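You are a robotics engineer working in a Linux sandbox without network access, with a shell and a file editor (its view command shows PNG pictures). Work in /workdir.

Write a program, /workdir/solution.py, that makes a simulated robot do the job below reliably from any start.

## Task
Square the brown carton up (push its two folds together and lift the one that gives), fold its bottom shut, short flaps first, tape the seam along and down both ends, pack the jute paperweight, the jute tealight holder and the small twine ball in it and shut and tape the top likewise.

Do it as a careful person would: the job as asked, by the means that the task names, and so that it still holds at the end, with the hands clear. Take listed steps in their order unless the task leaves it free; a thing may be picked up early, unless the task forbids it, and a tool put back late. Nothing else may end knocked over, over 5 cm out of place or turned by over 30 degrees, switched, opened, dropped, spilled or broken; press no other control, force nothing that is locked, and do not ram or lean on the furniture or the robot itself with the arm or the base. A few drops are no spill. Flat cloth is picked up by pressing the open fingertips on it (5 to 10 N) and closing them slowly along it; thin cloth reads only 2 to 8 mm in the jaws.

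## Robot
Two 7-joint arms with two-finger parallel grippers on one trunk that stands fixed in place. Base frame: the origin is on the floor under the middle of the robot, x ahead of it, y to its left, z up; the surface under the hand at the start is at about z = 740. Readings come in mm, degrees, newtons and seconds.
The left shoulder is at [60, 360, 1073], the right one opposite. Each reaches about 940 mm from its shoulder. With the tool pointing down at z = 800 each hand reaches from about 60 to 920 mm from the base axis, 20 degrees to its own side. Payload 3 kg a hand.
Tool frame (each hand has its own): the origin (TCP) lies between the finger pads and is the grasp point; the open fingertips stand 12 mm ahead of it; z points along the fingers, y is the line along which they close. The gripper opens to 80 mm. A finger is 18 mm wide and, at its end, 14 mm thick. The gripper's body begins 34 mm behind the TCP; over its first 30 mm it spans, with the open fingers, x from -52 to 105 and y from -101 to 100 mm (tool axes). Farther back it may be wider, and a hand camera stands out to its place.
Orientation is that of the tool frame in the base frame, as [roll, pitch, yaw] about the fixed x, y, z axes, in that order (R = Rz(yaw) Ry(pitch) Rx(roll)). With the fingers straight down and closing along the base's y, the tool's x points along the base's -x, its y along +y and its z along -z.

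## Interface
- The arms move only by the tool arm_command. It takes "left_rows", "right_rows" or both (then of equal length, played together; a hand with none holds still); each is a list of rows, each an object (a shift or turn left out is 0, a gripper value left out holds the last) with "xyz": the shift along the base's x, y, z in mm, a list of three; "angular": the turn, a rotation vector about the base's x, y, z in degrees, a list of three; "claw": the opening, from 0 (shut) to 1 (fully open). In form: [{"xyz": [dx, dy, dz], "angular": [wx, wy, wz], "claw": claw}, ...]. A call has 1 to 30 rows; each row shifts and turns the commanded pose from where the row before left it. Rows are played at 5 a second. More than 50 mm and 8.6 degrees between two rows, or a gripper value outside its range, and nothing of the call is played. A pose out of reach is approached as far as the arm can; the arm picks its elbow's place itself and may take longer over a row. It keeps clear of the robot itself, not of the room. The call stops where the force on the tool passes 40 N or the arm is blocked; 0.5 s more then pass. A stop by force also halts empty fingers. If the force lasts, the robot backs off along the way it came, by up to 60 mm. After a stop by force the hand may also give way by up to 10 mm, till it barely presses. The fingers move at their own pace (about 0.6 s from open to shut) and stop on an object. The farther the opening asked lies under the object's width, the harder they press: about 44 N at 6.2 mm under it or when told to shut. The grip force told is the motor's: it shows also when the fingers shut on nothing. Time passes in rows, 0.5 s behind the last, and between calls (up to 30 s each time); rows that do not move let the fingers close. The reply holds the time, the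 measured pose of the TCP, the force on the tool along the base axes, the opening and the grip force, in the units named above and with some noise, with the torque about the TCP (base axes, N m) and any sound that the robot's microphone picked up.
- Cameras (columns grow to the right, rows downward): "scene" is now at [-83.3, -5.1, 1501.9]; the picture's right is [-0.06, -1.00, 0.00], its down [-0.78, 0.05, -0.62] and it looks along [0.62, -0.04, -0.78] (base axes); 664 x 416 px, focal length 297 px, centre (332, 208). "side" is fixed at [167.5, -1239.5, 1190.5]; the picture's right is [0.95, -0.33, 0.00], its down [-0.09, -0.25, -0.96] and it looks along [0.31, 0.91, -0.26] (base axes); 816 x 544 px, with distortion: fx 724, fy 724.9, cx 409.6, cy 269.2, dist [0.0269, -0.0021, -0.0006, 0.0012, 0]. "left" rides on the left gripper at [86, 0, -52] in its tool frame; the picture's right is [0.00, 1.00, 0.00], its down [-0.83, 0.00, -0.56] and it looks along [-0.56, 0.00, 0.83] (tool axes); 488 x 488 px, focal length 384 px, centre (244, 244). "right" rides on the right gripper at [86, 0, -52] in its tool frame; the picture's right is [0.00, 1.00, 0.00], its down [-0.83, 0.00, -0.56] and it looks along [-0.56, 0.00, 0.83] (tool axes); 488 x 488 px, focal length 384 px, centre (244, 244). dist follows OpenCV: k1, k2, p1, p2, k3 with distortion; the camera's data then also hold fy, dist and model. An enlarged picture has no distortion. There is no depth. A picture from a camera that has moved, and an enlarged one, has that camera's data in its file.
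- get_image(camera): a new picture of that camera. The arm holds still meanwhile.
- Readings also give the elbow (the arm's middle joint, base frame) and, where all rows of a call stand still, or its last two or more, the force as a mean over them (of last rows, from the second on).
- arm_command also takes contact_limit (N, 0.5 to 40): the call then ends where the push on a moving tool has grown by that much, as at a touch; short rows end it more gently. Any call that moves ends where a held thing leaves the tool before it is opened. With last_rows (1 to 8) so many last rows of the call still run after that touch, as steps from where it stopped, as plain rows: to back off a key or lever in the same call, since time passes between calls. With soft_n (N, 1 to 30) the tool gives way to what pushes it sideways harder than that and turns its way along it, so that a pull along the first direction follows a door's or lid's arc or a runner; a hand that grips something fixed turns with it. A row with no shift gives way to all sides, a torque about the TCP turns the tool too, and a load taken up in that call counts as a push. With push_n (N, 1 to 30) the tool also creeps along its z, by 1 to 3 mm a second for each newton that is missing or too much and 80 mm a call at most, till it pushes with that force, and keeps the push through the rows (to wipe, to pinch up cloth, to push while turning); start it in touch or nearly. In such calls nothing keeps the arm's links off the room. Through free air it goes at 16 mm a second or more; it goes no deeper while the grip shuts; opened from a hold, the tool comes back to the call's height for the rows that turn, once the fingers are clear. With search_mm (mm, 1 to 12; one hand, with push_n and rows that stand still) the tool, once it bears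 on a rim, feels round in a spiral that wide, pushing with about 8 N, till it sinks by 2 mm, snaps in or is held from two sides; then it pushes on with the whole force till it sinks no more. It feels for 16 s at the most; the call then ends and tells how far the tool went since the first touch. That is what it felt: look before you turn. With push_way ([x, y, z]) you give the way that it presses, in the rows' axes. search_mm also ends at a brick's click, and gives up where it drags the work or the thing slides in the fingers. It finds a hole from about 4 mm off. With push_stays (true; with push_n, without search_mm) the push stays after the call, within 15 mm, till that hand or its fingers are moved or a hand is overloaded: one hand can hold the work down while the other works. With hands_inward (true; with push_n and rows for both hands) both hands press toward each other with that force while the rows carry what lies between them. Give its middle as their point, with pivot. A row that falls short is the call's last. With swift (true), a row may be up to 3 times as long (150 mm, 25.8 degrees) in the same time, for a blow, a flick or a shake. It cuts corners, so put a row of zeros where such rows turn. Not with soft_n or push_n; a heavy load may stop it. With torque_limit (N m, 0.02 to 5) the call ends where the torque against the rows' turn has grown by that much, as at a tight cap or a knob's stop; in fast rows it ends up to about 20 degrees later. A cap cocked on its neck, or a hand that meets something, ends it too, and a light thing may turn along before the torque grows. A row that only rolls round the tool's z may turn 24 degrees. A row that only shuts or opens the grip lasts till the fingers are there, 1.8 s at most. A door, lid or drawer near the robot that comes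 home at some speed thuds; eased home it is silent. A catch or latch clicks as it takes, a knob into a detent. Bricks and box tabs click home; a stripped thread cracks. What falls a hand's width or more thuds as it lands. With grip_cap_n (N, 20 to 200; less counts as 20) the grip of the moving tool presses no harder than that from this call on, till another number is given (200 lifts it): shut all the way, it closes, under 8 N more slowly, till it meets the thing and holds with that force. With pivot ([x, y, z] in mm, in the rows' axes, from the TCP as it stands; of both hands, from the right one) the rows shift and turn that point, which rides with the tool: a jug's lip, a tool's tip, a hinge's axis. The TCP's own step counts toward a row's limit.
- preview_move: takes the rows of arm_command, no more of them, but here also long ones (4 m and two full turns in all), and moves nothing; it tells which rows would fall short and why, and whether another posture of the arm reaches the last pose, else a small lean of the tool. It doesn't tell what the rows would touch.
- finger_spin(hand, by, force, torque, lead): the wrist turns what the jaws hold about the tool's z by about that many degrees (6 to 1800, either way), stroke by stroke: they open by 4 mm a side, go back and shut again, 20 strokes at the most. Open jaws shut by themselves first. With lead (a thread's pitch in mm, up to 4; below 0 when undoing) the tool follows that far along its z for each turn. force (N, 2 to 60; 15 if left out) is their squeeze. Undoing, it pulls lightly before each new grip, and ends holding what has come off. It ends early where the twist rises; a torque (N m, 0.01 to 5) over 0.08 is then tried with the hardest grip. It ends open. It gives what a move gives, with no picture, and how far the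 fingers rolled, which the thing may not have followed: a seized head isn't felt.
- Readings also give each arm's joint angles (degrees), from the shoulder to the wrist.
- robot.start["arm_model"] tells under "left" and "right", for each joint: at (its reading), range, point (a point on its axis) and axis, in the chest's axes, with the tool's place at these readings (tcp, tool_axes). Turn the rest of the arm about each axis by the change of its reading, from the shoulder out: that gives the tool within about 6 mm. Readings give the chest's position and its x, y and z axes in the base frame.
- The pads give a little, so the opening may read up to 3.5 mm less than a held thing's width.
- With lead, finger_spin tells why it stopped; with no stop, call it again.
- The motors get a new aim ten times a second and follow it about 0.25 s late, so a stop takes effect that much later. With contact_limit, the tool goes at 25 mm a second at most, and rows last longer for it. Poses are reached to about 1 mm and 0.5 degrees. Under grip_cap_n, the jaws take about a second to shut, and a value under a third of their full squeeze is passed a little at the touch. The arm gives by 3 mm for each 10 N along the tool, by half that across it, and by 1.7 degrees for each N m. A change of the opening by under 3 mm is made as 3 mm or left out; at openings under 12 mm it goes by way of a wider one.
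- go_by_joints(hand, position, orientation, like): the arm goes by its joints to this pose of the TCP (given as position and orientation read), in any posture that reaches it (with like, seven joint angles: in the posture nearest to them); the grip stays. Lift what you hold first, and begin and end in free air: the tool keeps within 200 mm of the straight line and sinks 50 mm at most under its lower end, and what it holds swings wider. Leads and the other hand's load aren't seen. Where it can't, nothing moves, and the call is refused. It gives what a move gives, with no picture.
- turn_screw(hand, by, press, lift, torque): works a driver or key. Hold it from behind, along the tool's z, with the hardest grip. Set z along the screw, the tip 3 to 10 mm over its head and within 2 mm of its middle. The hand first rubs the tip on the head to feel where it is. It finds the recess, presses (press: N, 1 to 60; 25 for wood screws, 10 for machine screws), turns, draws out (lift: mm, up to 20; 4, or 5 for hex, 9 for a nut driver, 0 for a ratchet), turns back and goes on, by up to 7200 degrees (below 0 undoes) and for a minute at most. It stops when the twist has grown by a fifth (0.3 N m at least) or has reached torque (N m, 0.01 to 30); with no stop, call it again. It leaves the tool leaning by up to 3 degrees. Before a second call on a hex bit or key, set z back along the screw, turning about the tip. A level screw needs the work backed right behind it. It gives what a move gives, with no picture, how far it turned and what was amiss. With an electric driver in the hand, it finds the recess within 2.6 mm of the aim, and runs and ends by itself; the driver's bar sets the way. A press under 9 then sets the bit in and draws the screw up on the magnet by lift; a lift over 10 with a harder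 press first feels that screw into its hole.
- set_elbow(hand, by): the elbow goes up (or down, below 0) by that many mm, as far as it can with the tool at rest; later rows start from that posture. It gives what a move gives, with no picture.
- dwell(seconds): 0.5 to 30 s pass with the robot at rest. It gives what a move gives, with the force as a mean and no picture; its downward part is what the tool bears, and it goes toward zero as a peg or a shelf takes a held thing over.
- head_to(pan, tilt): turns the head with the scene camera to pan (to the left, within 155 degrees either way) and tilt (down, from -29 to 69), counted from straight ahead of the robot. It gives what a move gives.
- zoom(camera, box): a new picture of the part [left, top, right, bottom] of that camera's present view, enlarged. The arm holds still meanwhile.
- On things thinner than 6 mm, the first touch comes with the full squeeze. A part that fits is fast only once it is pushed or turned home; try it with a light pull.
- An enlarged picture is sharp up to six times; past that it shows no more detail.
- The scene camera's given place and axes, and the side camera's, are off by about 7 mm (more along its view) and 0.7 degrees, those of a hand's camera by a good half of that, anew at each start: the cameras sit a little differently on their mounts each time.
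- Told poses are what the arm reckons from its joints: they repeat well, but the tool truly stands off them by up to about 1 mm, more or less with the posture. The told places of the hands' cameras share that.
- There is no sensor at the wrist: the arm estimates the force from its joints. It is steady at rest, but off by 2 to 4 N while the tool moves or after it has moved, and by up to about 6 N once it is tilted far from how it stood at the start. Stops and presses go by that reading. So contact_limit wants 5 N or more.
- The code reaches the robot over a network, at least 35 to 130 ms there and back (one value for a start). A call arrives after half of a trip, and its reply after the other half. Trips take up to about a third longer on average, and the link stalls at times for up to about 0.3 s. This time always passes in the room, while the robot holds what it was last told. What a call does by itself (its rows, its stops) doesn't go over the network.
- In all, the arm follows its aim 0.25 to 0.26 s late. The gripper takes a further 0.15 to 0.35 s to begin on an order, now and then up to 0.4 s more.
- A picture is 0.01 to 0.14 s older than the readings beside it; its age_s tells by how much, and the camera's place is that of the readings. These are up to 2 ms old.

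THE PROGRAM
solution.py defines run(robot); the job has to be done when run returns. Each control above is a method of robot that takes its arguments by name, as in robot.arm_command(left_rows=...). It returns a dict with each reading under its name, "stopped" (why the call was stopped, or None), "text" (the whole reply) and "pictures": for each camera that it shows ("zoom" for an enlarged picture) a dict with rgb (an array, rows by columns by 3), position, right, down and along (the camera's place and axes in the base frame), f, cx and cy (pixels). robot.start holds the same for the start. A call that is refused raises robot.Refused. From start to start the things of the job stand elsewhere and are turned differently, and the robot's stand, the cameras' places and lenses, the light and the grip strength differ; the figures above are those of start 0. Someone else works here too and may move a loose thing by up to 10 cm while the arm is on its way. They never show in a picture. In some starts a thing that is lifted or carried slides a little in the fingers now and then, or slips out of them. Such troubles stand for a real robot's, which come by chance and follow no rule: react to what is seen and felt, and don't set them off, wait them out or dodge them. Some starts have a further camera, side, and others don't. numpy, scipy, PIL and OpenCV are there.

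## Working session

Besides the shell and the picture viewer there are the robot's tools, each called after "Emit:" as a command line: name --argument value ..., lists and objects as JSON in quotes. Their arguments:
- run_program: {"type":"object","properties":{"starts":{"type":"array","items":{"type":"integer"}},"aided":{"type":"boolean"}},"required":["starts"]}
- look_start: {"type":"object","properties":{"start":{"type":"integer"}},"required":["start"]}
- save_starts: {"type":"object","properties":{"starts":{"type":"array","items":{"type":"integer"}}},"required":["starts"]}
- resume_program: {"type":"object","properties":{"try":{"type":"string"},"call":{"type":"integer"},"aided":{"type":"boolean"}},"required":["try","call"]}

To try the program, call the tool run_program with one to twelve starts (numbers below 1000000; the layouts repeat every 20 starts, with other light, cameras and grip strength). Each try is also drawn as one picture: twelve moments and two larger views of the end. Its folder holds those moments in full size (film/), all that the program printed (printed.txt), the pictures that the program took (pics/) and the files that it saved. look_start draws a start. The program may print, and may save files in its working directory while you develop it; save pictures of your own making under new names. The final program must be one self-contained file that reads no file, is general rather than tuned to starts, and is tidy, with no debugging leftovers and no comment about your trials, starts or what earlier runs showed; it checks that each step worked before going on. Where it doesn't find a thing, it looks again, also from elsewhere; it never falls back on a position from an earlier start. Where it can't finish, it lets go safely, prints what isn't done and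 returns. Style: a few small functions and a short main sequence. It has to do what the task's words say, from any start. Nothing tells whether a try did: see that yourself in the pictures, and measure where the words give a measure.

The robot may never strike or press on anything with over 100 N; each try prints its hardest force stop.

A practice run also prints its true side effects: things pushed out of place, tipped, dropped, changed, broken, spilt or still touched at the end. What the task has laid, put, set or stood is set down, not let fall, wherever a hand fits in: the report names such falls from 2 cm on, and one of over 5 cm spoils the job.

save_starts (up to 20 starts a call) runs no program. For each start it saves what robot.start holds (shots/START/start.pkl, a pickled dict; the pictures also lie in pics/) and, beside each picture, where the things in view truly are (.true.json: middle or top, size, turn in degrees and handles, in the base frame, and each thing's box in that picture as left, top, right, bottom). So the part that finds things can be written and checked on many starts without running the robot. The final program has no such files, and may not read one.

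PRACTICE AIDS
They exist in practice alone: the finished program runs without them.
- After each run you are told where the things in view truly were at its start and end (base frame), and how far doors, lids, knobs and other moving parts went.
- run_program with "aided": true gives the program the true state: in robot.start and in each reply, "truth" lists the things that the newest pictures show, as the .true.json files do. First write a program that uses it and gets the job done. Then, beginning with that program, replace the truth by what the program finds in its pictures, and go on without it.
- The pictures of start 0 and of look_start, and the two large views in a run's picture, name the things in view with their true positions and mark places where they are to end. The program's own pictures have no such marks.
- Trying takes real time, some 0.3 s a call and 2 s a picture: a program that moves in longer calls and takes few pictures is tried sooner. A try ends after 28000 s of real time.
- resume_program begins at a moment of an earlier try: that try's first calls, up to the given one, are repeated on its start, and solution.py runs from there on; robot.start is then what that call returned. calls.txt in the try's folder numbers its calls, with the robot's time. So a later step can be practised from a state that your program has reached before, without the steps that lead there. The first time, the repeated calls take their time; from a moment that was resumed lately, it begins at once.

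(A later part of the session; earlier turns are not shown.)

```bash
cd /workdir && cat final/a_core.py
```

```text
"""Square a flat carton up, shut and tape its bottom, pack three things, shut and tape its top.

Poses are 4 x 4 matrices in mm. A carton's frame has x along its seam (to the robot's right),
y across it (away from the robot) and z up. The gun's has its origin where the handle is gripped,
x along the handle to the roller and z up when it lies on the table.
"""
from contextlib import suppress
from functools import partial

import cv2
import numpy as np
from scipy.optimize import least_squares
from scipy.spatial.transform import Rotation

X, Y, Z = np.eye(3)
LEFT, RIGHT = HANDS = ("left", "right")
SIDE = {LEFT: -1, RIGHT: 1}

TABLE = 740.0
LONG, SHORT, WALL, FLAP = 240.0, 170.0, 101.0, 85.0
END, FLANK = 123.5, 88.5                    # from the carton's middle to its outer faces
RIM_BOTTOM, RIM_TOP = 927.0, 843.5          # height of the long flaps' creases, on end and upright
GUN_HEIGHT = TABLE + 30.5                   # of the gun's middle when it lies on the table
ROLLER = np.array([182.0, -33.0, 0.0])      # in the gun's frame
TIP = 12.0                                  # of the fingers, ahead of the TCP
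LEFT_SHOULDER = 60.0, 360.0


class Trouble(Exception):
    """A step did not go as it should."""


def require(condition, complaint):
    if not condition:
        raise Trouble(complaint)


# ---------------------------------------------------------------- geometry

def vec(*values):
    return np.array(values, float)


def unit(vector):
    return vector / np.linalg.norm(vector)


def lean(start, towards, degrees):
    """The direction `start`, turned by some degrees towards another at right angles to it."""
    return start * np.cos(np.radians(degrees)) + towards * np.sin(np.radians(degrees))


def rigid(point=(0, 0, 0), rotation=np.eye(3)):
    pose = np.eye(4)
    pose[:3, :3], pose[:3, 3] = rotation, point
    return pose


def shift(x=0, y=0, z=0):
    return rigid((x, y, z))


def spin(axis, degrees):
    return rigid(rotation=Rotation.from_rotvec(axis * degrees, degrees=True).as_matrix())


def place(x, y, z, yaw):
    return shift(x, y, z) @ spin(Z, yaw)


def carried(pose, points):
    return points @ pose[:3, :3].T + pose[:3, 3]


def yaw_of(pose):
    return np.degrees(np.arctan2(pose[1, 0], pose[0, 0]))


def tool(point, along, camera):
    """A hand with its TCP at `point`, its fingers `along` and its camera towards `camera`."""
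    camera = unit(camera - along * (camera @ along))
    return rigid(point, np.column_stack([camera, np.cross(along, camera), along]))


def step_between(start, end):
    """The shift and the rotation vector (degrees) from one pose to another."""
    turn = Rotation.from_matrix(end[:3, :3] @ start[:3, :3].T)
    return end[:3, 3] - start[:3, 3], turn.as_rotvec(degrees=True)


def blend(start, end, share):
    move, turn = step_between(start, end)
    return rigid(start[:3, 3] + move * share, spin(turn, share)[:3, :3] @ start[:3, :3])


def both(frame, pose_of, *values, **named):
    """One pose for each hand, from a function of the hand's side."""
    return {hand: frame @ pose_of(SIDE[hand], *values, **named) for hand in HANDS}


# ---------------------------------------------------------------- the arms

PARKED = {hand: tool(vec(350, -600 * SIDE[hand], 1080), -Z, -X) for hand in HANDS}
PARKED_JOINTS = [-13, -33, -25, 148, -15, 63, -27]


class Arms:
    """The robot, moved by absolute poses."""

    def __init__(self, robot):
        self.robot, self.readings, self.aim, self.heard = robot, dict(robot.start), {}, ""
        self.settle()

    def call(self, control, **arguments):
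        try:
            reply = getattr(self.robot, control)(**arguments)
        except self.robot.Refused as refusal:
            raise Trouble(f"a move was refused ({refusal})") from None
        self.readings.update(reply)
        self.heard += reply["text"].partition("heard:")[2].partition("\n")[0]
        return reply

    def pose(self, hand):
        turn = Rotation.from_euler("xyz", self.readings[hand + "_orientation"], degrees=True)
        return rigid(self.readings[hand + "_position"], turn.as_matrix())

    def force(self, hand):
        return vec(*self.readings[hand + "_force"])

    def width(self, hand):
        return self.readings[hand + "_gripper_width"]

    def holds(self, hand):
        return self.width(hand) > 15 and self.readings[hand + "_gripper_force"] > 8

    def wait(self, seconds=0.5):
        self.call("dwell", seconds=seconds)

    def settle(self, *hands):
        """Take the measured poses as the aims; only right for hands that touch nothing."""
        self.wait()
        self.aim.update({hand: self.pose(hand) for hand in hands or HANDS})

    def grip(self, opening, *hands, force=200):
        rows = {hand + "_rows": [{"claw": opening / 80}] for hand in hands}
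        require(any(not self.call("arm_command", **rows, grip_cap_n=force)["stopped"] for _ in range(2)),
                "the jaws were stopped")

    def move(self, *stages, step=40, turn=7, jaws=None, exact=True, **options):
        """Go in straight lines through stages, each {hand: pose}, by `step` mm a row at most.

        Low over the table a hand sinks so slowly that it cannot strike hard.
        """
        aims, rows = dict(self.aim), []
        for stage in stages:
            steps = {hand: step_between(aims[hand], pose) for hand, pose in stage.items()}
            count = int(np.ceil(max(max(np.linalg.norm(move) / step, np.linalg.norm(by) / turn, 0.1,
                                        -move[2] / 14 * (stage[hand][2, 3] < 1030))
                                    for hand, (move, by) in steps.items())))
            rows += [{hand: {"xyz": (move / count).tolist(), "angular": (by / count).tolist()}
                      for hand, (move, by) in steps.items()}] * count
            aims.update(stage)
        hands = [hand for hand in HANDS if any(hand in stage for stage in stages)]
        claw = {} if jaws is None else {"claw": jaws / 80}
        for first in range(0, len(rows), 30):
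            played = {hand + "_rows": [{**row.get(hand, {}), **claw} for row in rows[first:first + 30]]
                      for hand in hands}
            stopped = self.call("arm_command", **played, **options)["stopped"]
            if stopped:
                break
        if stopped or "push_n" in options:
            aims.update({hand: self.pose(hand) for hand in hands})
        self.aim = aims
        require(not stopped or "contact_limit" in options, f"the arm was stopped ({stopped})")
        for hand in hands:
            move, by = map(np.linalg.norm, step_between(self.aim[hand], self.pose(hand)))
            require(move < 15 and by < 8 or not exact, f"the {hand} hand fell short")
        return stopped

    def go(self, hand, *poses, **options):
        return self.move(*({hand: pose} for pose in poses), **options)

    def rise(self, height, *hands, **options):
        self.move({hand: shift(z=height) @ self.aim[hand] for hand in hands}, **options)

    def press(self, hand, way, give, point=(0, 0, 0), reach=32):
        """Push along `way` till a point that rides with the tool lags by `give` mm or lags no further.

        The arm's lag tells small forces better than the force reading does. Returns how far the aim went.
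        """
        start, depth, lags = self.aim[hand], 0.0, [0, 0]
        while True:
            lags.append(way @ ((self.aim[hand] - self.pose(hand)) @ vec(*point, 1))[:3])
            if lags[-1] > give - 0.5 or give / 2 < lags[-1] < lags[-3] + 0.4:
                return depth
            depth += give - lags[-1]
            require(depth < reach, f"the {hand} hand met nothing to press on")
            self.go(hand, *[rigid(way * depth) @ start] * 3, step=3)

    def swing(self, hand, pose, joints):
        """Go to a pose in free air, in the posture nearest to `joints`; where refused, come nearer first."""
        angles = Rotation.from_matrix(pose[:3, :3]).as_euler("xyz", degrees=True)
        for _ in range(3):
            with suppress(Trouble):
                self.call("go_by_joints", hand=hand, position=pose[:3, 3].tolist(),
                          orientation=angles.tolist(), like=joints)
                self.aim[hand] = self.pose(hand)
                break
            self.go(hand, blend(self.aim[hand], pose, 0.5), exact=False)
        self.go(hand, pose)

    def park(self, *hands):
        """Go straight up over everything on the table, then aside."""
        hands = [hand for hand in hands if np.linalg.norm(self.aim[hand] - PARKED[hand]) > 10]
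        for hand in hands:
            self.rise(max(0, 1080 - self.aim[hand][2, 3]), hand, exact=False)
        for hand in hands:
            self.swing(hand, PARKED[hand], PARKED_JOINTS)
```

```bash
cd /workdir && cat final/c_steps.py
```

```text
# ---------------------------------------------------------------- squaring the carton up

def fold_finger(side, u, height, slant, deeper=0):
    """Fingers whose inner sides touch a fold of the flat carton, leaning outwards by `slant`."""
    along, inward = lean(-Z, -side * X, slant), lean(-side * X, Z, slant)
    return tool(vec(u, 0, height) + (deeper - TIP) * along - 9 * inward, along, -X)


def on_folds(flat, angle, tilt, corner, left_slant, right_slant, overlap):
    """Both hands on the folds of a tube opened by `angle`, tilted on its lower right `corner`."""
    left = vec(corner, 0, 3) - LONG * lean(X, Z, -tilt)
    right = vec(corner, 0, 3) + SHORT * lean(X, Z, angle - tilt)
    return {LEFT: flat @ fold_finger(-1, left[0], left[2] + 3, left_slant, 3),
            RIGHT: flat @ fold_finger(1, right[0], right[2] + 1, right_slant, overlap)}


OPENING = [(20, 0, 128, 3, 5, 7), (30, 2, 138, 8, 8, 7), (45, 7, 158, 15, 11, 7), (60, 15, 180, 20, 15, 7),
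           (75, 20, 190, 22, 15, 7), (90, 25, 200, 25, 15, 7), (105, 30, 200, 30, 15, 7), (122, 35, 200, 39, 15, 7)]
EASING = [(112, 26, 200, 35, 13, 14), (105, 20, 200, 32, 10, 18), (98, 14, 200, 30, 6, 20), (91, 8, 200, 27, 3, 20),
          (84, 3, 200, 24, 0, 20), (78, 1.5, 200, 20, 0, 20), (68, 1.5, 200, 20, 0, 20)]
STANDING_JOINTS = [40, 10, 40, 124, -80, 75, -60]


def slide_clear(arms, eyes):
    """Slide the flat carton under the fingertips till both its folds can be reached."""
    def pressing(side, height):
        return tool(vec(10 + 100 * side, 0, height + TIP), -Z, side * X)

    for _ in range(4):
        flat, goal = eyes.flat(), eyes.flat_place
        move, turn = step_between(flat @ shift(85), goal @ shift(85))
        if abs(move[0]) < 15 and abs(move[1]) < 12 and abs(turn[2]) < 3:
            return flat
        arms.move(both(flat, pressing, 260), jaws=60)
        arms.move(both(flat, pressing, 60))
        arms.move(both(flat, pressing, 20), contact_limit=12)
        arms.settle()
        for hand in HANDS:
            arms.press(hand, -Z, 3)
        path = [blend(flat, goal, share) @ np.linalg.inv(flat) for share in np.linspace(0, 1, 7)[1:]]
        arms.move(*({hand: moved @ arms.aim[hand] for hand in HANDS} for moved in path), step=8, turn=2)
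        arms.rise(60, *HANDS)
        arms.park(LEFT)
        arms.rise(240, RIGHT)
        eyes.carton = goal
    raise Trouble("the flat carton did not slide clear")


def crack_open(arms, flat):
    """Push the folds of the flat carton together and lift the right one, which gives."""
    def at_folds(height):
        return {LEFT: flat @ fold_finger(-1, -128, height + 1, -5), RIGHT: flat @ fold_finger(1, 297, height + 2, 0)}

    def squeeze(force, lift, rows):
        arms.move({LEFT: arms.aim[LEFT], RIGHT: shift(z=lift) @ arms.aim[RIGHT]},
                  step=lift / rows + 0.001, hands_inward=True, push_n=force)

    arms.move(at_folds(240), jaws=64)
    arms.move(at_folds(70))
    arms.settle()
    require(not arms.move(at_folds(0), contact_limit=10), "something was in the way at the folds")
    for force in (12, 18, 22, 26, 30, 30):
        squeeze(force, 3, 6)
    squeeze(20, 30, 10)


def follow_folds(arms, flat, stages, **pace):
    """Lead the folds through stages; a jolt that stops the arms once is gone through."""
    for stage in stages:
        try:
            arms.move(on_folds(flat, *stage), **pace)
        except Trouble:
            arms.move(on_folds(flat, *stage), **pace)


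def square_up(arms, eyes):
    """Open the carton into a tube, bend its creases past square and turn its bottom to the left hand."""
    def beside(hands, gap, height):
        return {hand: rigid(SIDE[hand] * gap * flat[:3, 0] + height * Z) @ hands[hand] for hand in HANDS}

    if eyes.touched:
        eyes.lying()
    stages = [stage for stage in OPENING if stage[0] > eyes.angle]
    if eyes.angle < 12:
        flat = slide_clear(arms, eyes)
        eyes.touched = True
        crack_open(arms, flat)
    else:
        flat = eyes.carton @ shift(120 - stages[0][2])
        hands = on_folds(eyes.carton, eyes.angle, 1.5, 120, 20, 0, 12)
        arms.move(beside(hands, 14, 250), beside(hands, 14, 2), jaws=64)
    turned = place(flat[0, 3], eyes.flat_place[1, 3] - 200, TABLE, -105) @ shift(-200)
    eyes.carton, eyes.angle = flat @ shift(60), 45
    follow_folds(arms, flat, stages, step=4, turn=2)
    arms.move(*(on_folds(blend(flat, turned, share), *OPENING[-1]) for share in (0.33, 0.67, 1)), step=6, turn=2)
    arms.wait(8)
    follow_folds(arms, turned, EASING, step=8, turn=4)
    arms.go(LEFT, beside(arms.aim, 20, 50)[LEFT])
    arms.park(LEFT)
    arms.go(RIGHT, on_folds(turned, 88, 0, 140, 0, 0, 24)[RIGHT], step=8)
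    arms.go(RIGHT, beside(arms.aim, 30, 40)[RIGHT])
    eyes.carton, eyes.angle = turned @ shift(25), 75
    eyes.lying()
    require(eyes.angle > 55, "the carton did not open")


def stand_up(arms, eyes):
    """Take the lying tube by its left bottom flap and tip it on end, at the work place."""
    lying, wall, edge = eyes.lying(), lean(X, Z, eyes.angle), shift(y=136)
    pinch = tool(vec(-121.5, -125, 2) + 95 * wall, lean(Y, -wall, 20), wall)
    clear, goal = lying @ pinch @ shift(z=-50), eyes.work @ shift(-85 * wall[0], -85 * wall[2], 0)
    arms.grip(40, LEFT)
    arms.swing(LEFT, shift(z=200) @ clear, STANDING_JOINTS)
    arms.go(LEFT, clear)
    require(not arms.go(LEFT, lying @ pinch, contact_limit=8), "the hand met the carton")
    arms.grip(0, LEFT)
    require(arms.width(LEFT) > 0.5, "the left bottom flap was missed")
    arms.go(LEFT, *(shift(z=18 * share) @ blend(lying @ edge, goal, share) @ spin(X, -90 * share)
                    @ np.linalg.inv(edge) @ pinch for share in np.linspace(0, 1, 19)[1:]), step=25)
    arms.settle(LEFT)
    arms.press(LEFT, -Z, 2)
    arms.grip(32, LEFT)
    arms.rise(50, LEFT)
    arms.park(LEFT)
    eyes.carton = shift(z=RIM_BOTTOM - TABLE) @ eyes.work
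    eyes.open_box(RIGHT, bend=30)


def flap_pinch(side, angle, height):
    """Fingers from above on a short flap of the standing tube."""
    return tool(vec(121.5 * side, 0, height), -Z, -lean(X, Y, angle))


def set_square(arms, eyes):
    """Take both short flaps and set the standing tube down square at the work place."""
    tube = eyes.open_box(RIGHT, bend=30)
    goal = shift(z=RIM_BOTTOM - TABLE) @ eyes.work
    arms.move(both(tube, flap_pinch, eyes.angle, 160), jaws=40)
    arms.move(both(tube, flap_pinch, eyes.angle, 62), step=20)
    arms.grip(0, *HANDS)
    require(min(map(arms.width, HANDS)) > 0.5, "a short flap was missed")
    arms.move(both(tube, flap_pinch, eyes.angle, 67), both(goal, flap_pinch, 90, 67),
              both(goal, flap_pinch, 90, 62), step=15, turn=4)
    arms.grip(32, *HANDS)
    arms.move(both(goal, flap_pinch, 90, 160))
    eyes.carton, eyes.angle = goal, 90
    eyes.open_box(bend=30)
    require(abs(eyes.angle - 90) < 9, "the carton is not square")
    eyes.angle = 90


# ---------------------------------------------------------------- folding the flaps

def short_finger(side, u, height):
    """An open hand, straight down, with its inner fingertip `u` from the middle."""
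    return tool(vec(side * (u + 47), 22, height + TIP), -Z, -Y)


def long_pinch(side, angle, back=0):
    """The left hand on the near long flap's corner or the right on the far one's, folded by `angle`."""
    flap = lean(Z, -side * Y, angle)
    along = lean(-flap, -side * X, 55)
    return tool(vec(104 * side, 87 * side, 0) + 66 * flap - back * along, along, side * flap - X)


def fingertips(point, along, camera):
    """A leaning hand whose lowest fingertip edge is at `point`."""
    return tool(point + 9 * np.hypot(*along[:2]) * Z - TIP * along, along, camera)


def fold_short_flaps(arms, box):
    """Bend both short flaps well past flat at once, so that they stay nearly shut."""
    def fingers(*path):
        return (both(box, short_finger, u, height) for u, height in path)

    arms.move(*fingers((150, 146)), jaws=80)
    arms.move(*fingers((145, 58)))
    arms.move(*fingers((128, 58), (110, 56), (90, 50), (76, 40), (68, 21), (66, -4), (68, -19), (74, -33)), step=8)
    arms.wait(10)
    arms.move(*fingers((66, -4), (66, 41)), step=15)
    arms.move(*fingers((120, 166)))


def fold_long_flaps(arms, box, start):
    """Fold the long flaps in from the angle `start`; the near one leads, so as to keep the short ones down."""
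    def holding(height, v=-26):
        return box @ fingertips(vec(0, v, height), lean(-Z, -Y, 30), -Y)

    def pinch(hand):
        arms.go(hand, box @ long_pinch(SIDE[hand], start), step=20)
        arms.grip(0, hand)
        require(arms.width(hand) > 0.5, "a long flap was missed")

    def fold(hand, first, last):
        arms.go(hand, *(box @ long_pinch(SIDE[hand], angle) for angle in np.linspace(first, last, 10)[1:]))

    arms.go(LEFT, box @ long_pinch(-1, start, 70), jaws=32 + start)
    arms.go(RIGHT, holding(130), jaws=80)
    arms.go(RIGHT, holding(30), holding(-6), step=20)
    pinch(LEFT)
    fold(LEFT, start, 38)
    arms.go(RIGHT, holding(30, -12), holding(140, 0), box @ short_finger(1, 150, 190))
    arms.go(RIGHT, box @ long_pinch(1, start, 70), jaws=32 + start)
    pinch(RIGHT)
    fold(LEFT, 38, 60)
    fold(RIGHT, start, 60)
    arms.move(*(both(box, long_pinch, angle) for angle in (65, 70, 75)))
    arms.wait(6)
    arms.move(*(both(box, long_pinch, angle) for angle in range(70, 44, -5)))
    arms.grip(16, *HANDS)
    arms.move(both(box, long_pinch, 45, 50), both(shift(z=80) @ box, long_pinch, 45, 130))
    arms.park(RIGHT)


def set_creases(arms, box):
    """Keep both long flaps pressed shut for a while, so that they spring back less."""
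    def straddling(height):
        return box @ fingertips(vec(-35, 0, height), lean(-Z, X, 20), -X)

    arms.go(LEFT, straddling(150), straddling(70), jaws=76)
    arms.go(LEFT, straddling(-3), step=8)
    arms.wait(10)
    arms.go(LEFT, straddling(130), step=20)


def shut(arms, eyes):
    """Fold the flaps in, short ones first; a second go takes the long ones as they stand."""
    if eyes.flaps:
        box, start = eyes.shut_box(), max(0, eyes.flaps)
    else:
        box, start = eyes.open_box(), 0
        fold_short_flaps(arms, box)
    eyes.flaps = 25
    if start < 35:
        fold_long_flaps(arms, box, start)
    set_creases(arms, box)
    eyes.flaps = 50
    eyes.shut_box()
    require(eyes.flaps > 38, "the long flaps stand up")


# ---------------------------------------------------------------- taping

GUN_GRIP = tool(2.5 * Z, lean(-Z, X, 19.5), -X)
ROLLER_IN_HAND = np.linalg.inv(GUN_GRIP) @ rigid(ROLLER)
STRIP = [(u, 0, 2) for u in range(10, 120, 20)] + [(END, 0, -depth) for depth in (12, 30, 50)]
CROSSWISE_JOINTS, ASKEW_JOINTS = [55, 5, 10, 130, -95, 35, -145], [30, 20, 10, 115, 90, 28, -20]


def roller(u, height, slope, v=0):
    """The hand that has the gun's roller at (u, v, height), its handle `slope` over the seam."""
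    x, y = lean(-X, -Z, slope), lean(-X, Z, 90 - slope)
    return rigid((u, v, height), np.column_stack([x, y, Y])) @ np.linalg.inv(ROLLER_IN_HAND)


def tipping(home, box):
    """The hand's way from over the gun's place to upright beside the carton: low, and far from the table's edge."""
    x, y = min(box[0, 3] + 120, np.interp(yaw_of(box), [-157, -130, -90], [760, 640, 530])), box[1, 3] - 240
    stations = (shift(z=40) @ home @ rigid(ROLLER), place(x + 90, y, GUN_HEIGHT + 40, max(0, yaw_of(box) + 140)),
                place(x, y, TABLE, yaw_of(box)) @ roller(0, 55, 50) @ ROLLER_IN_HAND)
    return [blend(start, end, share) @ np.linalg.inv(ROLLER_IN_HAND)
            for start, end in zip(stations, stations[1:]) for share in np.linspace(0, 1, 5)]


def near_flap_finger(angle, gap):
    """The open left hand astride the near crease, its upper pad on the flap, which is folded by `angle`."""
    pad = vec(-30, -86, gap + 1.5) + 38 * lean(Z, Y, angle)
    return tool(pad, lean(-Z, lean(Y, X, 18), 48), lean(X, -Y, 18)) @ shift(0, 40, -TIP)


def grasp_handle(arms, grip, force=200):
    arms.go(RIGHT, shift(z=100) @ grip, jaws=44)
    require(not arms.go(RIGHT, shift(z=4) @ grip, contact_limit=10), "the hand met the gun")
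    arms.go(RIGHT, grip)
    arms.grip(0, RIGHT, force=force)
    arms.wait()
    require(abs(arms.width(RIGHT) - 22) < 2, "the gun's handle was missed")


def release_handle(arms):
    arms.grip(44, RIGHT)
    arms.rise(100, RIGHT)
    arms.go(RIGHT, place(*arms.aim[RIGHT][:3, 3] + (60, 0, 50), 20) @ tool(0 * Z, -Z, -X))


def drag_gun(arms, gun, home):
    """Drag the gun to its place and turn it, by a quarter at most, the way it lay there."""
    turn = np.clip(yaw_of(np.linalg.inv(gun) @ home), -90, 90)
    way = np.sign(np.cos(np.radians(yaw_of(gun) + turn / 2 - 20)))
    grip = tool(vec(-25, 0, 2.5), lean(-Z, -X, 20 * gun[0, 0]), -way * X)
    grasp_handle(arms, gun @ grip)
    arms.go(RIGHT, shift(z=4) @ gun @ grip, place(*home[:3, 3] + 4 * Z, yaw_of(gun) + turn) @ grip, step=15, turn=5)
    release_handle(arms)


def right_gun(arms, gun, home):
    """Lift the overturned gun by the end of its handle, so that it hangs, and lay it down on its other side."""
    def on_nose(frame, way, angle, tilt):
        return frame @ tool(vec(182, 0, 2.5) + 280 * lean(-X, Z, angle), lean(-Z, X, tilt), -way * X)

    goal = home @ place(50, 0, 0, -30)
    above = shift(z=50) @ on_nose(goal, -1, 75, 35)
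    grasp_handle(arms, on_nose(gun, 1, 0, -15), force=20)
    arms.go(RIGHT, *(on_nose(gun, 1, angle, -15) for angle in range(10, 71, 10)), shift(z=50) @ on_nose(gun, 1, 75, 0),
            place(*above[:3, 3], 60) @ tool(0 * Z, -Z, -X), above)
    arms.go(RIGHT, *(on_nose(goal, -1, angle, angle / 2) for angle in range(70, -1, -10)), step=20)
    release_handle(arms)


def topple_gun(arms, gun):
    """Push the gun, which stands on edge, over on to its side."""
    ahead = Y * np.sign(gun[:3, 1] @ lean(X, Y, 20))
    start, end = (gun @ tool(vec(77, 0, 75) + ahead * along, -Z, -ahead) for along in (-58, 30))
    arms.go(RIGHT, shift(z=120) @ start, jaws=30)
    require(not arms.go(RIGHT, start, contact_limit=10), "the hand met the gun")
    arms.go(RIGHT, end, step=8)
    release_handle(arms)


def gun_at_home(arms, eyes):
    """The gun's pose, after bringing it back to its place if it has fallen or been moved."""
    for _ in range(6):
        gun, shape = eyes.gun()
        move, turn = map(np.linalg.norm, step_between(gun, eyes.gun_home))
        if shape is ON_EDGE:
            topple_gun(arms, gun)
        elif move > 35 or turn > 20:
            drag_gun(arms, gun, eyes.gun_home)
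        elif shape is OVERTURNED:
            right_gun(arms, gun, eyes.gun_home)
        else:
            return gun
    raise Trouble("the gun did not get back to its place")


def hold_shut(arms, box):
    """Shut the near long flap with the left hand and bear on it, so that the carton stays put."""
    arms.grip(80, LEFT)
    arms.swing(LEFT, box @ near_flap_finger(48, 170), ASKEW_JOINTS if box[0, 0] < -0.4 else CROSSWISE_JOINTS)
    arms.go(LEFT, box @ near_flap_finger(48, 40))
    arms.settle(LEFT)
    arms.go(LEFT, *(box @ near_flap_finger(angle, 0) for angle in range(50, 91, 10)), step=10)
    arms.press(LEFT, -Z, 5.5)


def lay_tape(arms, box):
    """Roll up the left end, along the seam and down the right end, and cut the tape there."""
    def roll(*path, **options):
        arms.go(RIGHT, *(box @ roller(*stage) for stage in path), **options)

    def press(way, give):
        arms.settle(RIGHT)
        start = (np.linalg.inv(box) @ arms.aim[RIGHT] @ ROLLER_IN_HAND)[:3, 3]
        depth = arms.press(RIGHT, box[:3, :3] @ way, give, ROLLER_IN_HAND[:3, 3])
        return start + depth * way

    roll((230, 120, 60), (60, 85, 80, 10), (-160, 80, 84, 10), (-165, 20, 84), (-150, -46, 84))
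    arms.settle(RIGHT)
    roll((-143, -46, 84))
    u = press(X, 7.5)[0]
    roll((u, -4, 84), step=6)
    roll((-143, 10, 84), (-143, 75, 84, 10), (-104, 75, 84, 17), step=20)
    arms.settle(RIGHT)
    roll((-104, 45, 84, 9), (-104, 19, 84), step=8)
    height = 19 - arms.press(RIGHT, -Z, 3)
    roll((-90, height, 80), (118, height, 80), step=8)
    roll((124, 20, 80), *((144, 20, slope) for slope in range(80, 13, -11)), (144, -5, 14), step=20)
    u = press(-X, 2.5)[0]
    roll((u, -46, 14), step=6)
    arms.heard = ""
    roll((u + 3, -46, 25), (u + 5, -46, 36), (u + 6, -46, 47))
    for depth in range(0, 20, 3):
        roll((u + 5 - depth, -46, 58))
        if "snap" in arms.heard:
            break
    roll((190, -46, 58), step=10)
    require("snap" in arms.heard, "the tape was not cut")


def put_gun_back(arms, box, home):
    """Lay the gun down at its place; from the carton's far end or top it first goes over the carton."""
    arms.settle(RIGHT)
    if arms.holds(RIGHT):
        if (np.linalg.inv(box) @ arms.aim[RIGHT])[0, 3] < 180:
            arms.rise(max(0, box[2, 3] + 280 - arms.aim[RIGHT][2, 3]), RIGHT, exact=False)
            arms.go(RIGHT, box @ roller(260, 110, 64), exact=False)
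        arms.go(RIGHT, *tipping(home, box)[::-1])
        arms.go(RIGHT, home @ GUN_GRIP, contact_limit=12)
        arms.grip(44, RIGHT)
        arms.rise(100, RIGHT)
    arms.park(RIGHT)


def flank_finger(side, reach):
    """Open fingers along a long wall: the left hand's on the near one, the right's on the far one."""
    return fingertips(vec(0, side * (reach + 9), -35), lean(-Z, -side * Y, 10), side * Y)


def turn_to(arms, eyes, yaw):
    """Turn the carton on the table between both hands, unless it already points that way."""
    box = eyes.shut_box()
    goal = shift(25 * (yaw < -90)) @ place(*eyes.work[:2, 3], box[2, 3], yaw)
    if abs(yaw_of(np.linalg.inv(goal) @ box)) < 20:
        return box
    arms.park(LEFT)
    above = shift(z=1080 - box[2, 3]) @ box
    arms.go(RIGHT, above @ tool(vec(250, 130, 0), -Z, X))
    arms.move(both(above, flank_finger, 130))
    arms.move(both(shift(z=70) @ box, flank_finger, 120), both(box, flank_finger, 110), jaws=80)
    arms.settle()
    arms.move(*(both(blend(box, goal, share), flank_finger, FLANK - 1.5) for share in np.linspace(0, 1, 13)),
              step=10, turn=4)
    arms.move(both(goal, flank_finger, 120), both(shift(z=70) @ goal, flank_finger, 130))
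    arms.park(LEFT)
    arms.park(RIGHT)
    eyes.carton = goal
    return eyes.shut_box()


def tape(arms, eyes):
    """Tape the seam; a carton too far off for the gun to cross it is turned askew meanwhile."""
    box = turn_to(arms, eyes, np.interp(eyes.work[0, 3], [500, 505, 545, 585], [-90, -130, -147, -157]))
    grip = gun_at_home(arms, eyes) @ GUN_GRIP
    grasp_handle(arms, grip)
    hold_shut(arms, box)
    try:
        arms.go(RIGHT, shift(z=40) @ grip, *tipping(eyes.gun_home, box))
        lay_tape(arms, box)
    finally:
        for _ in range(2):
            with suppress(Trouble):
                put_gun_back(arms, box, eyes.gun_home)
        arms.go(LEFT, box @ near_flap_finger(90, 20), box @ shift(-20, -40) @ near_flap_finger(90, 170))
        arms.park(LEFT)
        eyes.flaps = 70
    require(not arms.holds(RIGHT), "the gun was not put down")
    require(eyes.tape_on(turn_to(arms, eyes, -90), STRIP), "the tape has a gap")


# ---------------------------------------------------------------- turning the carton over

def end_finger(side, reach, height, roll):
    """Fingertips on an end wall; the camera is down at a roll of 180 and up at 0."""
    slant = 13 * np.cos(np.radians(roll))
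    along, camera = lean(-side * X, -Z, slant), lean(Z, -side * X, slant)
    tips = tool(9 * abs(along[2]) * side * X - TIP * along, along, camera)
    return shift(side * reach, 0, height) @ spin(X, roll) @ tips


def turn_over(arms, eyes):
    """Take the carton between the fingertips of both hands and roll it upright."""
    start, goal = shift(z=TABLE - RIM_BOTTOM) @ eyes.shut_box(), eyes.work

    def carrying(share):
        height = np.interp(share, [0, 0.15, 0.75, 1], [105, 185, 185, 94])
        return both(blend(start, goal, min(1, 2 * share)), end_finger, 119, height, 180 * (1 - share))

    arms.move(both(start, short_finger, 210, 320), jaws=40)
    arms.move(both(start, end_finger, 175, 200, 180), both(start, end_finger, 135, 130, 180),
              both(start, end_finger, 135, 105, 180))
    arms.settle()
    arms.move(carrying(0), step=4)
    arms.move(*map(carrying, np.linspace(0, 1, 21)[1:]), step=20)
    arms.move(both(goal, end_finger, 119, 86, 0), both(goal, end_finger, 135, 86, 0), step=4)
    arms.move(both(goal, end_finger, 175, 220, 0), both(goal, short_finger, 210, 320))
    arms.park(*HANDS)
    eyes.carton, eyes.flaps = shift(z=RIM_TOP - TABLE) @ goal, 0
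    tail = [(END, 0, TABLE - RIM_TOP + height) for height in (14, 32)]
    require(eyes.tape_on(eyes.open_box(), tail), "the taped bottom is not down")


# ---------------------------------------------------------------- packing

FLOOR = 748.0 - RIM_TOP
THINGS = {PAPERWEIGHT: -1, HOLDER: 1, BALL: 0}      # the end of the carton that each goes to
GRIP_HEIGHT = 28


def inside(u, height, roll=0):
    """The left hand in the open carton, `height` over its floor; the lean keeps the wrist off the flaps."""
    return shift(u, 21, FLOOR + height) @ spin(Y, -roll) @ tool(vec(0, 0, 0), lean(-Z, -Y, 5), -Y)


def pack(arms, eyes, thing):
    """Set a thing down in the carton, as near its end of it as the hand fits; to reach far the hand leans."""
    end, box, spot = THINGS[thing], eyes.open_box(), eyes.thing(thing)
    slant = np.interp(np.linalg.norm(spot[:2, 3] - LEFT_SHOULDER), [750, 870], [-5, 30])
    grip = spot @ tool(GRIP_HEIGHT * Z, lean(-Z, X, slant), -X)
    arms.go(LEFT, shift(z=130) @ grip, jaws=80)
    require(not arms.go(LEFT, grip, contact_limit=10), f"the hand met something beside the {thing.name}")
    arms.grip(0, LEFT, force=25)
    require(25 < arms.width(LEFT) < 70, f"the {thing.name} was missed")
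    try:
        arms.go(LEFT, shift(z=210) @ grip, box @ inside(0, 240))
        arms.settle(LEFT)
        arms.go(LEFT, box @ inside(0, 60), box @ inside(20 * end, GRIP_HEIGHT + 11 + slant / 2), step=20)
        arms.press(LEFT, -Z, 2.5)
        require(arms.width(LEFT) > 25, f"the {thing.name} slipped out")
    except Trouble:
        hand = arms.pose(LEFT)
        eyes.things[thing] = place(*hand[:2, 3], TABLE + 5, 0)
        if np.any(abs((np.linalg.inv(box) @ hand)[:2, 3]) > (100, 65)):
            raise
    arms.grip(62, LEFT)
    arms.go(LEFT, box @ inside(18 * end, 62), box @ inside(0, 70), box @ inside(0, 260))


def push_aside(arms, eyes, thing):
    """Push a packed thing on to its end of the carton with the back of a finger."""
    box, end = eyes.carton, THINGS[thing]
    entry, roll = (-30, -13) if end > 0 else (26, 7)
    arms.go(LEFT, box @ inside(0, 260), box @ inside(0, 70), jaws=0)
    arms.go(LEFT, box @ inside(entry, 60, roll), box @ inside(entry, 42, roll),
            box @ inside(-19 * end, 28), box @ inside(2 * end, 28, min(0, 10 * end)), step=6, turn=3)
    arms.grip(80, LEFT)
    require(arms.width(LEFT) > 70, f"the {thing.name} did not make room")
    arms.grip(60, LEFT)
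    arms.go(LEFT, box @ inside(0, 70), box @ inside(0, 260))
```

```bash
cd /workdir && cat final/b_fit.py final/b_eyes.py final/d_job.py final/z_main.py
```

```text
# ---------------------------------------------------------------- outlines in pictures

def hue(*weights):
    """What makes a thing stand out from its ground, as weights on log red, green and blue."""
    return lambda logs: logs @ np.float32(weights)


RED, GREEN, BROWN, GREY = hue(3, -3, 0), hue(-2, 3, -1), hue(4, 0, -4), hue(-4, 0, 4)
WOOD, LIT_WOOD, JUTE = hue(8, -12, 4), hue(9.3, -12, 4), hue(8, -6, -2)


def card(logs):
    """Yellower than the table, but not as orange as the roll of tape."""
    return hue(-4, 12, -8)(logs) - 2 * np.maximum(0, BROWN(logs) - 4.5)


def prism(corners, bottom, top):
    return np.array([(x, y, z) for z in (bottom, top) for x, y in corners], float)


def block(length, width, bottom, top, x=0, y=0):
    return prism([(x + a * length / 2, y + b * width / 2) for a in (-1, 1) for b in (-1, 1)], bottom, top)


def drum(radius, bottom, top, x=0, y=0):
    return prism([(x, y) + radius * lean(X, Y, angle)[:2] for angle in range(0, 360, 20)], bottom, top)


class Shape:
    """Convex parts whose corners lie at `fixed` plus an arm that turns from `start` to `towards`."""

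    def __init__(self, name, tint, *fixed, start=0, towards=0, good_fit=0.33):
        self.name, self.tint, self.good_fit = name, tint, good_fit
        self.fixed, self.start, self.towards = np.vstack(fixed), start, towards
        self.parts = np.split(np.arange(len(self.fixed)), np.cumsum([len(part) for part in fixed])[:-1])

    def corners(self, states):
        """The corners in the base frame for each state (x, y, z, yaw, angle of the arms)."""
        local = self.fixed + lean(self.start, self.towards, states[:, 4, None, None])
        return local @ Rotation.from_euler("z", states[:, 3:4], degrees=True).inv().as_matrix() + states[:, None, :3]


class View:
    """A picture, with its camera put right by `offset` along the camera's own axes."""

    def __init__(self, picture, offset=(0, 0, 0)):
        self.axes = vec(picture["right"], picture["down"], picture["along"])
        self.eye = picture["position"] + vec(*offset) @ self.axes
        self.focal, self.centre = picture["f"], vec(picture["cx"], picture["cy"]) - 0.5
        self.rgb = np.float32(picture["rgb"])

    def project(self, points):
        local = (points - self.eye) @ self.axes.T
        return local[..., :2] / np.maximum(local[..., 2:], 1) * self.focal + self.centre

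    def tinted(self, tint, blur):
        return cv2.GaussianBlur(tint(np.log(self.rgb + 6)), (0, 0), blur)

    @staticmethod
    def sample(image, pixels):
        return cv2.remap(image, np.float32(pixels), None, cv2.INTER_LINEAR, borderValue=np.nan)

    def contrast(self, shape, states, reach):
        """For each state, how well its outline parts the shape's tint from the ground, from -1 to 1."""
        pixels = self.project(shape.corners(states))
        hulls = [part[cv2.convexHull(np.float32(pixels[0, part]), returnPoints=False)[:, 0]] for part in shape.parts]
        starts, ends = np.concatenate(hulls), np.concatenate([np.roll(hull, -1) for hull in hulls])
        lengths = np.linalg.norm(pixels[0, ends] - pixels[0, starts], axis=1)
        spots = np.interp(np.arange(0.5, 120) / 120 * lengths.sum(), np.r_[0, lengths.cumsum()], range(len(starts) + 1))
        edge = spots.astype(int)
        runs = pixels[:, ends[edge]] - pixels[:, starts[edge]]
        points = pixels[:, starts[edge]] + runs * (spots - edge)[:, None]
        inward = runs[..., ::-1] * (-reach, reach) / (np.linalg.norm(runs, axis=2, keepdims=True) + 1e-6)
        image = self.tinted(shape.tint, reach / 2)
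        steps = self.sample(image, points + inward) - self.sample(image, points - inward)
        return np.nan_to_num(np.tanh(steps)).mean(axis=1)

    def fit(self, shape, guess, spread):
        """The state within `spread` of the guess whose outline fits best, and how well it does."""
        random, guess, spread = np.random.default_rng(0), vec(*guess), vec(*spread)
        size = np.ptp(shape.fixed, axis=0)[:2].max()
        reach = min(spread[0] / 5, size / 6, 20) * self.focal / np.linalg.norm(guess[:3] - self.eye)
        states = guess + random.uniform(-1, 1, (15000, 5)) * spread * np.repeat([0, 0.25, 1], [1, 2999, 12000])[:, None]
        for turn in range(20):
            scores = self.contrast(shape, states, max(2.0, reach * 0.75 ** turn))
            best = states[np.argsort(-scores)[:40]]
            base, plus, minus = best[random.integers(40, size=(3, 600))]
            states = np.vstack([best, np.clip(base + 0.8 * (plus - minus), guess - spread, guess + spread)])
        return best[0], scores.max()


def lying_tube(name):
    """The carton on a long wall, flat or opened; its arms are the short walls."""
    walls = np.repeat([0, SHORT + 1], 4)[:, None]
    return Shape(name, card, block(LONG + 1, WALL + 2 * FLAP, 0, 7), start=walls * X, towards=walls * Z)


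def open_tube(rim):
    """The standing carton with its upper flaps up; its arms are the short walls."""
    walls = np.tile([-FLANK, FLANK], 4)[:, None]
    return Shape("open carton", card, block(2 * END, 0, TABLE - rim, FLAP - 1), start=walls * X, towards=walls * Y)


def folded_box(rim):
    """The standing carton with its upper flaps folded in; its arms are the long flaps."""
    creases, still = block(LONG, 2 * FLANK, 0, 0)[:4], np.zeros((8, 3))
    return Shape("folded carton", card, np.vstack([block(2 * END, 2 * FLANK, TABLE - rim, 1), creases]),
                 start=np.vstack([still, [FLAP * Z] * 4]), towards=np.vstack([still, -creases * Y * FLAP / FLANK]))


FLAT, LYING = lying_tube("flat carton"), lying_tube("opened carton")
HANDLE = block(128, 22, -14, 14, -50)
GUN = Shape("tape gun", RED, HANDLE, drum(37, 27, 27, 76.7, 27), good_fit=0.45)
OVERTURNED = Shape("tape gun", RED, HANDLE, drum(10, 20, 20, 24, -54) * (3.2, 1, 1), good_fit=0.45)
ON_EDGE = Shape("tape gun", hue(6, 0, -6), block(128, 36, -16, 4, -50),
                np.vstack([drum(53, -24, 24, 76.7, 28)[:, [0, 2, 1]], block(10, 48, 0, 1, 170)]), good_fit=0.45)
BOARD = Shape("board", GREY, block(150, 300, 0, 9))
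PAPERWEIGHT = Shape("jute paperweight", JUTE, block(99, 53, 3, 30), good_fit=0.48)
HOLDER = Shape("jute tealight holder", JUTE, drum(27, 2, 39), good_fit=0.5)
BALL = Shape("small twine ball", GREEN, np.vstack([drum(27, 15, 27), drum(17, 3, 39)]))


# ---------------------------------------------------------------- finding things

HAND_CAMERA = rigid((86, 0, -52), np.column_stack([Y, lean(-X, -Z, 34), lean(Z, -X, 34)]))
# The table that carton and hands need: half widths (second row) by the distance ahead of or behind the middle.
FLAT_ROOM = [85, 95, 145, 160], [252, 227, 227, -300]
WORK_ROOM = [35, 45, 95, 150, 160], [240, 152, 130, 45, -300]


def state_of(pose, angle=0):
    return vec(*pose[:3, 3], yaw_of(pose), angle)


def top_of(shape, state):
    corners = shape.corners(state[None])[0]
    return vec(*(corners.min(axis=0) + corners.max(axis=0))[:2] / 2, corners[:, 2].max())


class Eyes:
    """Finds things with the cameras, and keeps where they were last seen or put."""

    def __init__(self, arms):
        self.arms, self.offsets = arms, {camera: (0, 0, 0) for camera in HANDS + ("scene",)}
        self.carton = self.gun_home = self.board = self.flat_place = self.work = None
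        self.angle, self.flaps, self.touched, self.things = 2, 0, False, {}

    def view(self, camera):
        return View(self.arms.call("get_image", camera=camera)["pictures"][camera], self.offsets[camera])

    def look(self, hand, target, distance, tilt=12, bearing=0):
        """A hand's picture of a point, from the robot's side of it or `bearing` degrees left of that."""
        self.arms.park(*set(HANDS) - {hand})
        back = lean(-X, Y, bearing)
        up, down = lean(Z, back, tilt), lean(-back, Z, tilt)
        camera = rigid(target + distance * up, np.column_stack([np.cross(up, down), down, -up]))
        self.arms.go(hand, camera @ np.linalg.inv(HAND_CAMERA), jaws=80, exact=False)
        self.arms.settle(hand)
        return self.view(hand)

    def search(self, shape, guess, turn, bend=0):
        """Look for a thing all round a guess with the head's camera."""
        for pan in (0, 25, -25):
            self.arms.call("head_to", pan=pan, tilt=52)
            state, score = self.view("scene").fit(shape, guess, (280, 280, 0, turn, bend))
            if score > shape.good_fit:
                return state
        raise Trouble(f"the {shape.name} was not found")

    def find(self, hand, shape, pose, angle=0, turn=25, bend=0, **viewpoint):
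        """The pose and the angle of a thing, from a hand's picture that has it in the middle."""
        guess = state_of(pose, angle)
        for _ in range(4):
            view = self.look(hand, top_of(shape, guess), **viewpoint)
            state, score = view.fit(shape, guess, (110, 110, 5, turn, bend))
            state[2] = guess[2]
            if score < shape.good_fit:
                self.arms.park(hand)
                state = self.search(shape, guess, turn, bend)
            elif np.linalg.norm(state[:2] - guess[:2]) < 35:
                return place(*state[:4]), state[4]
            guess = state
        raise Trouble(f"the {shape.name} could not be made out")

    def calibrate(self, hand, shape, pose, angle=0):
        """Learn how a hand's camera sits on its mount from three views of a thing of known height."""
        guess, self.offsets[hand] = state_of(pose, angle), (0, 0, 0)
        views = [self.look(hand, top_of(shape, guess), 400, bearing=bearing) for bearing in (-45, 0, 45)]
        seen = np.concatenate([view.fit(shape, guess, (45, 45, 18, 8, 0))[0][:3] - guess[2] * Z for view in views])
        effects = np.vstack([np.column_stack([-view.axes.T, X, Y]) for view in views])
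        answer = np.linalg.lstsq(effects, seen, rcond=None)[0]
        require(abs(effects @ answer - seen).max() < 4, f"the {hand} camera's views did not agree")
        self.offsets[hand] = answer[:3]
        self.arms.park(hand)
        return place(*answer[3:], *guess[2:4])

    def survey(self):
        """Find the carton, the gun and the board, and choose the places to work at."""
        self.arms.park(*HANDS)
        self.carton, self.gun_home, board = (place(*self.search(shape, guess, turn)[:4]) for shape, guess, turn in (
            (FLAT, (560, -120, TABLE, -90, 2), 45), (GUN, (520, -570, GUN_HEIGHT, 0, 0), 45),
            (BOARD, (580, 230, TABLE, 0, 0), 90)))
        self.board = self.calibrate(LEFT, BOARD, board)
        self.board = self.find(LEFT, BOARD, self.board, distance=400)[0]
        self.arms.park(LEFT)
        self.carton = self.calibrate(RIGHT, FLAT, self.carton, 2)
        self.things = dict.fromkeys((PAPERWEIGHT, HOLDER, BALL), self.board @ shift(z=9))
        self.gun_home = self.gun()[0]
        middle = (self.carton @ shift(85))[:3, 3]
        edge = self.table_edge(middle)
        x = max(385, edge + np.interp(edge, [420, 500], [80, 62]))
        y = np.interp(x, [400, 500, 505], [-170, -230, -150])
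        self.work = place(x, self.free_spot(x, y, WORK_ROOM)[0], TABLE, -90)
        nearest = max(edge + 45, 375)
        choices = np.arange(nearest, max(nearest + 1, min(middle[0] - 25, 460)), 5)
        x = max(choices, key=lambda x: min(self.free_spot(x, 0, FLAT_ROOM)[1], 10) + x / 10)
        self.flat_place = place(x, self.free_spot(x, middle[1], FLAT_ROOM)[0], TABLE, -90) @ shift(-85)

    def table_edge(self, middle):
        """The x of the table's near edge, where the wood begins on both sides of the flat carton."""
        view = self.look(RIGHT, middle - 100 * X, 480)
        grid = middle + np.array([[(x, y, 0) for y in np.r_[-300:-210:3, 212:300:3]] for x in range(-350, -40, 2)])
        ahead, behind = view.project(grid + 4 * X), view.project(grid - 4 * X)
        wood, lit = view.tinted(WOOD, 1.5), view.tinted(LIT_WOOD, 1.5)
        steps = np.minimum(view.sample(lit, ahead) - view.sample(lit, behind),
                           view.sample(wood, ahead) - view.sample(wood, view.project(middle[None, None] + 30 * Y)))
        steps = np.nan_to_num(np.tanh(steps)).mean(axis=1)
        require(steps.max() > 0.2, "the table's edge was not found")
        return grid[steps.argmax(), 0, 0]

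    def free_spot(self, x, y, room):
        """The y nearest to the one given that leaves the room between gun and board, and the play there."""
        corners = BOARD.fixed[[0, 1, 3, 2]]
        board = carried(self.board, np.vstack(np.linspace(corners, np.roll(corners, 1, axis=0), 60)))
        gun = carried(self.gun_home, [*drum(53, 0, 0, 76.7, 27), *np.linspace((-116, 11, 0), (194, -13, 0), 30)])
        right = max(gun[:, 1] + np.interp(abs(gun[:, 0] - x) - 20, *room))
        left = min(board[:, 1] - np.interp(abs(board[:, 0] - x), *room))
        middle = (left + right) / 2
        return np.clip(y, min(right, middle), max(left, middle)), left - right

    def flat(self):
        self.carton = self.find(RIGHT, FLAT, self.carton, 2, distance=420)[0]
        return self.carton

    def lying(self):
        self.carton, self.angle = self.find(LEFT, LYING, shift(z=TABLE - self.carton[2, 3]) @ self.carton, self.angle,
                                            bend=45, distance=380, tilt=30, bearing=60)
        return self.carton

    def open_box(self, hand=LEFT, bend=0):
        self.carton, self.angle = self.find(hand, open_tube(self.carton[2, 3]), self.carton, self.angle,
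                                            bend=bend, distance=320)
        return self.carton

    def shut_box(self):
        self.carton, self.flaps = self.find(LEFT, folded_box(self.carton[2, 3]), place(*self.carton[:3, 3], -120),
                                            self.flaps, turn=70, bend=30, distance=340)
        return self.carton

    def tape_on(self, box, spots):
        """Whether these spots of the carton's right half, and their twins on the left, differ from the card beside."""
        contrasts = []
        for hand in HANDS:
            view = self.look(hand, carried(box, 60 * SIDE[hand] * X), 300, 42, -80 * SIDE[hand])
            logs, points = view.tinted(lambda logs: logs, 2), np.array([spots]) * (SIDE[hand], 1, 1)
            near, left, right, far = (view.sample(logs, view.project(carried(box, points + v * Y)))[0]
                                      for v in (-42, -8, 8, 42))
            contrasts += list(np.linalg.norm(left + right - near - far, axis=1) / 2)
        self.arms.park(RIGHT)
        log("   tape", (100 * np.array(contrasts)).astype(int))
        return not np.any(np.array(contrasts) < 0.22)

    def gun(self):
        """The gun's pose, and the shape that it shows: GUN as it is needed, else OVERTURNED or ON_EDGE."""
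        guess = state_of(self.gun_home)
        for distance in (540, 460, 400):
            view = self.look(RIGHT, top_of(GUN, guess), distance)
            fits = [(*view.fit(shape, guess, (distance / 2, distance / 2, 0, 180, 0)), shape)
                    for shape in (GUN, OVERTURNED, ON_EDGE)]
            guess, score, shape = max(fits, key=lambda fit: fit[1])
            if score > 0.8:
                break
        return self.find(RIGHT, shape, place(*guess[:4]), distance=330)[0], shape

    def thing(self, shape):
        """Where a thing to be packed is, facing away from the left shoulder as far as its shape lets it."""
        spot = self.things[shape][:3, 3]
        bearing = np.degrees(np.arctan2(*(spot[:2] - LEFT_SHOULDER)[::-1]))
        pose = self.find(LEFT, shape, place(*spot, bearing), turn=90 * (shape is PAPERWEIGHT), distance=280, tilt=20)[0]
        pose[2, 3] = TABLE + 9 * np.all(abs((np.linalg.inv(self.board) @ pose)[:2, 3]) < (80, 155))
        self.things[shape] = pose
        return pose


# ---------------------------------------------------------------- the job

STEPS = [("find the things", lambda arms, eyes: eyes.survey()),
         ("square the carton up", square_up), ("stand it on end", stand_up), ("set it square", set_square),
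         ("fold its bottom shut", shut), ("tape its bottom", tape), ("put the gun back", gun_at_home),
         ("turn the carton over", turn_over),
         ("pack the paperweight", partial(pack, thing=PAPERWEIGHT)),
         ("push it aside", partial(push_aside, thing=PAPERWEIGHT)),
         ("pack the tealight holder", partial(pack, thing=HOLDER)),
         ("push it aside", partial(push_aside, thing=HOLDER)),
         ("pack the twine ball", partial(pack, thing=BALL)),
         ("fold the top shut", shut), ("tape the top", tape), ("put the gun back", gun_at_home)]


def let_go(arms):
    """Set down what a hand holds, open the hands, draw them back and park them."""
    for hand in (RIGHT, LEFT):
        with suppress(Trouble):
            arms.settle(hand)
            if arms.holds(hand) and arms.aim[hand][2, 3] > TABLE + 45:
                arms.rise(TABLE + 30 - arms.aim[hand][2, 3], hand, contact_limit=8)
        with suppress(Trouble):
            arms.grip(min(80, arms.width(hand) + 16), hand)
            arms.go(hand, arms.aim[hand] @ shift(z=-30))
        with suppress(Trouble):
            arms.park(hand)


def attempt(arms, eyes, step):
    for _ in range(3):
        try:
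            step(arms, eyes)
            return True
        except Trouble as trouble:
            print(f"Trouble: {trouble}.")
            let_go(arms)
    return False


def run(robot):
    arms = Arms(robot)
    eyes = Eyes(arms)
    for number, (_, step) in enumerate(STEPS):
        if not attempt(arms, eyes, step):
            print("Not done:", ", ".join(name for name, _ in STEPS[number:]))
            return
    print("The carton is packed, shut and taped.")
```

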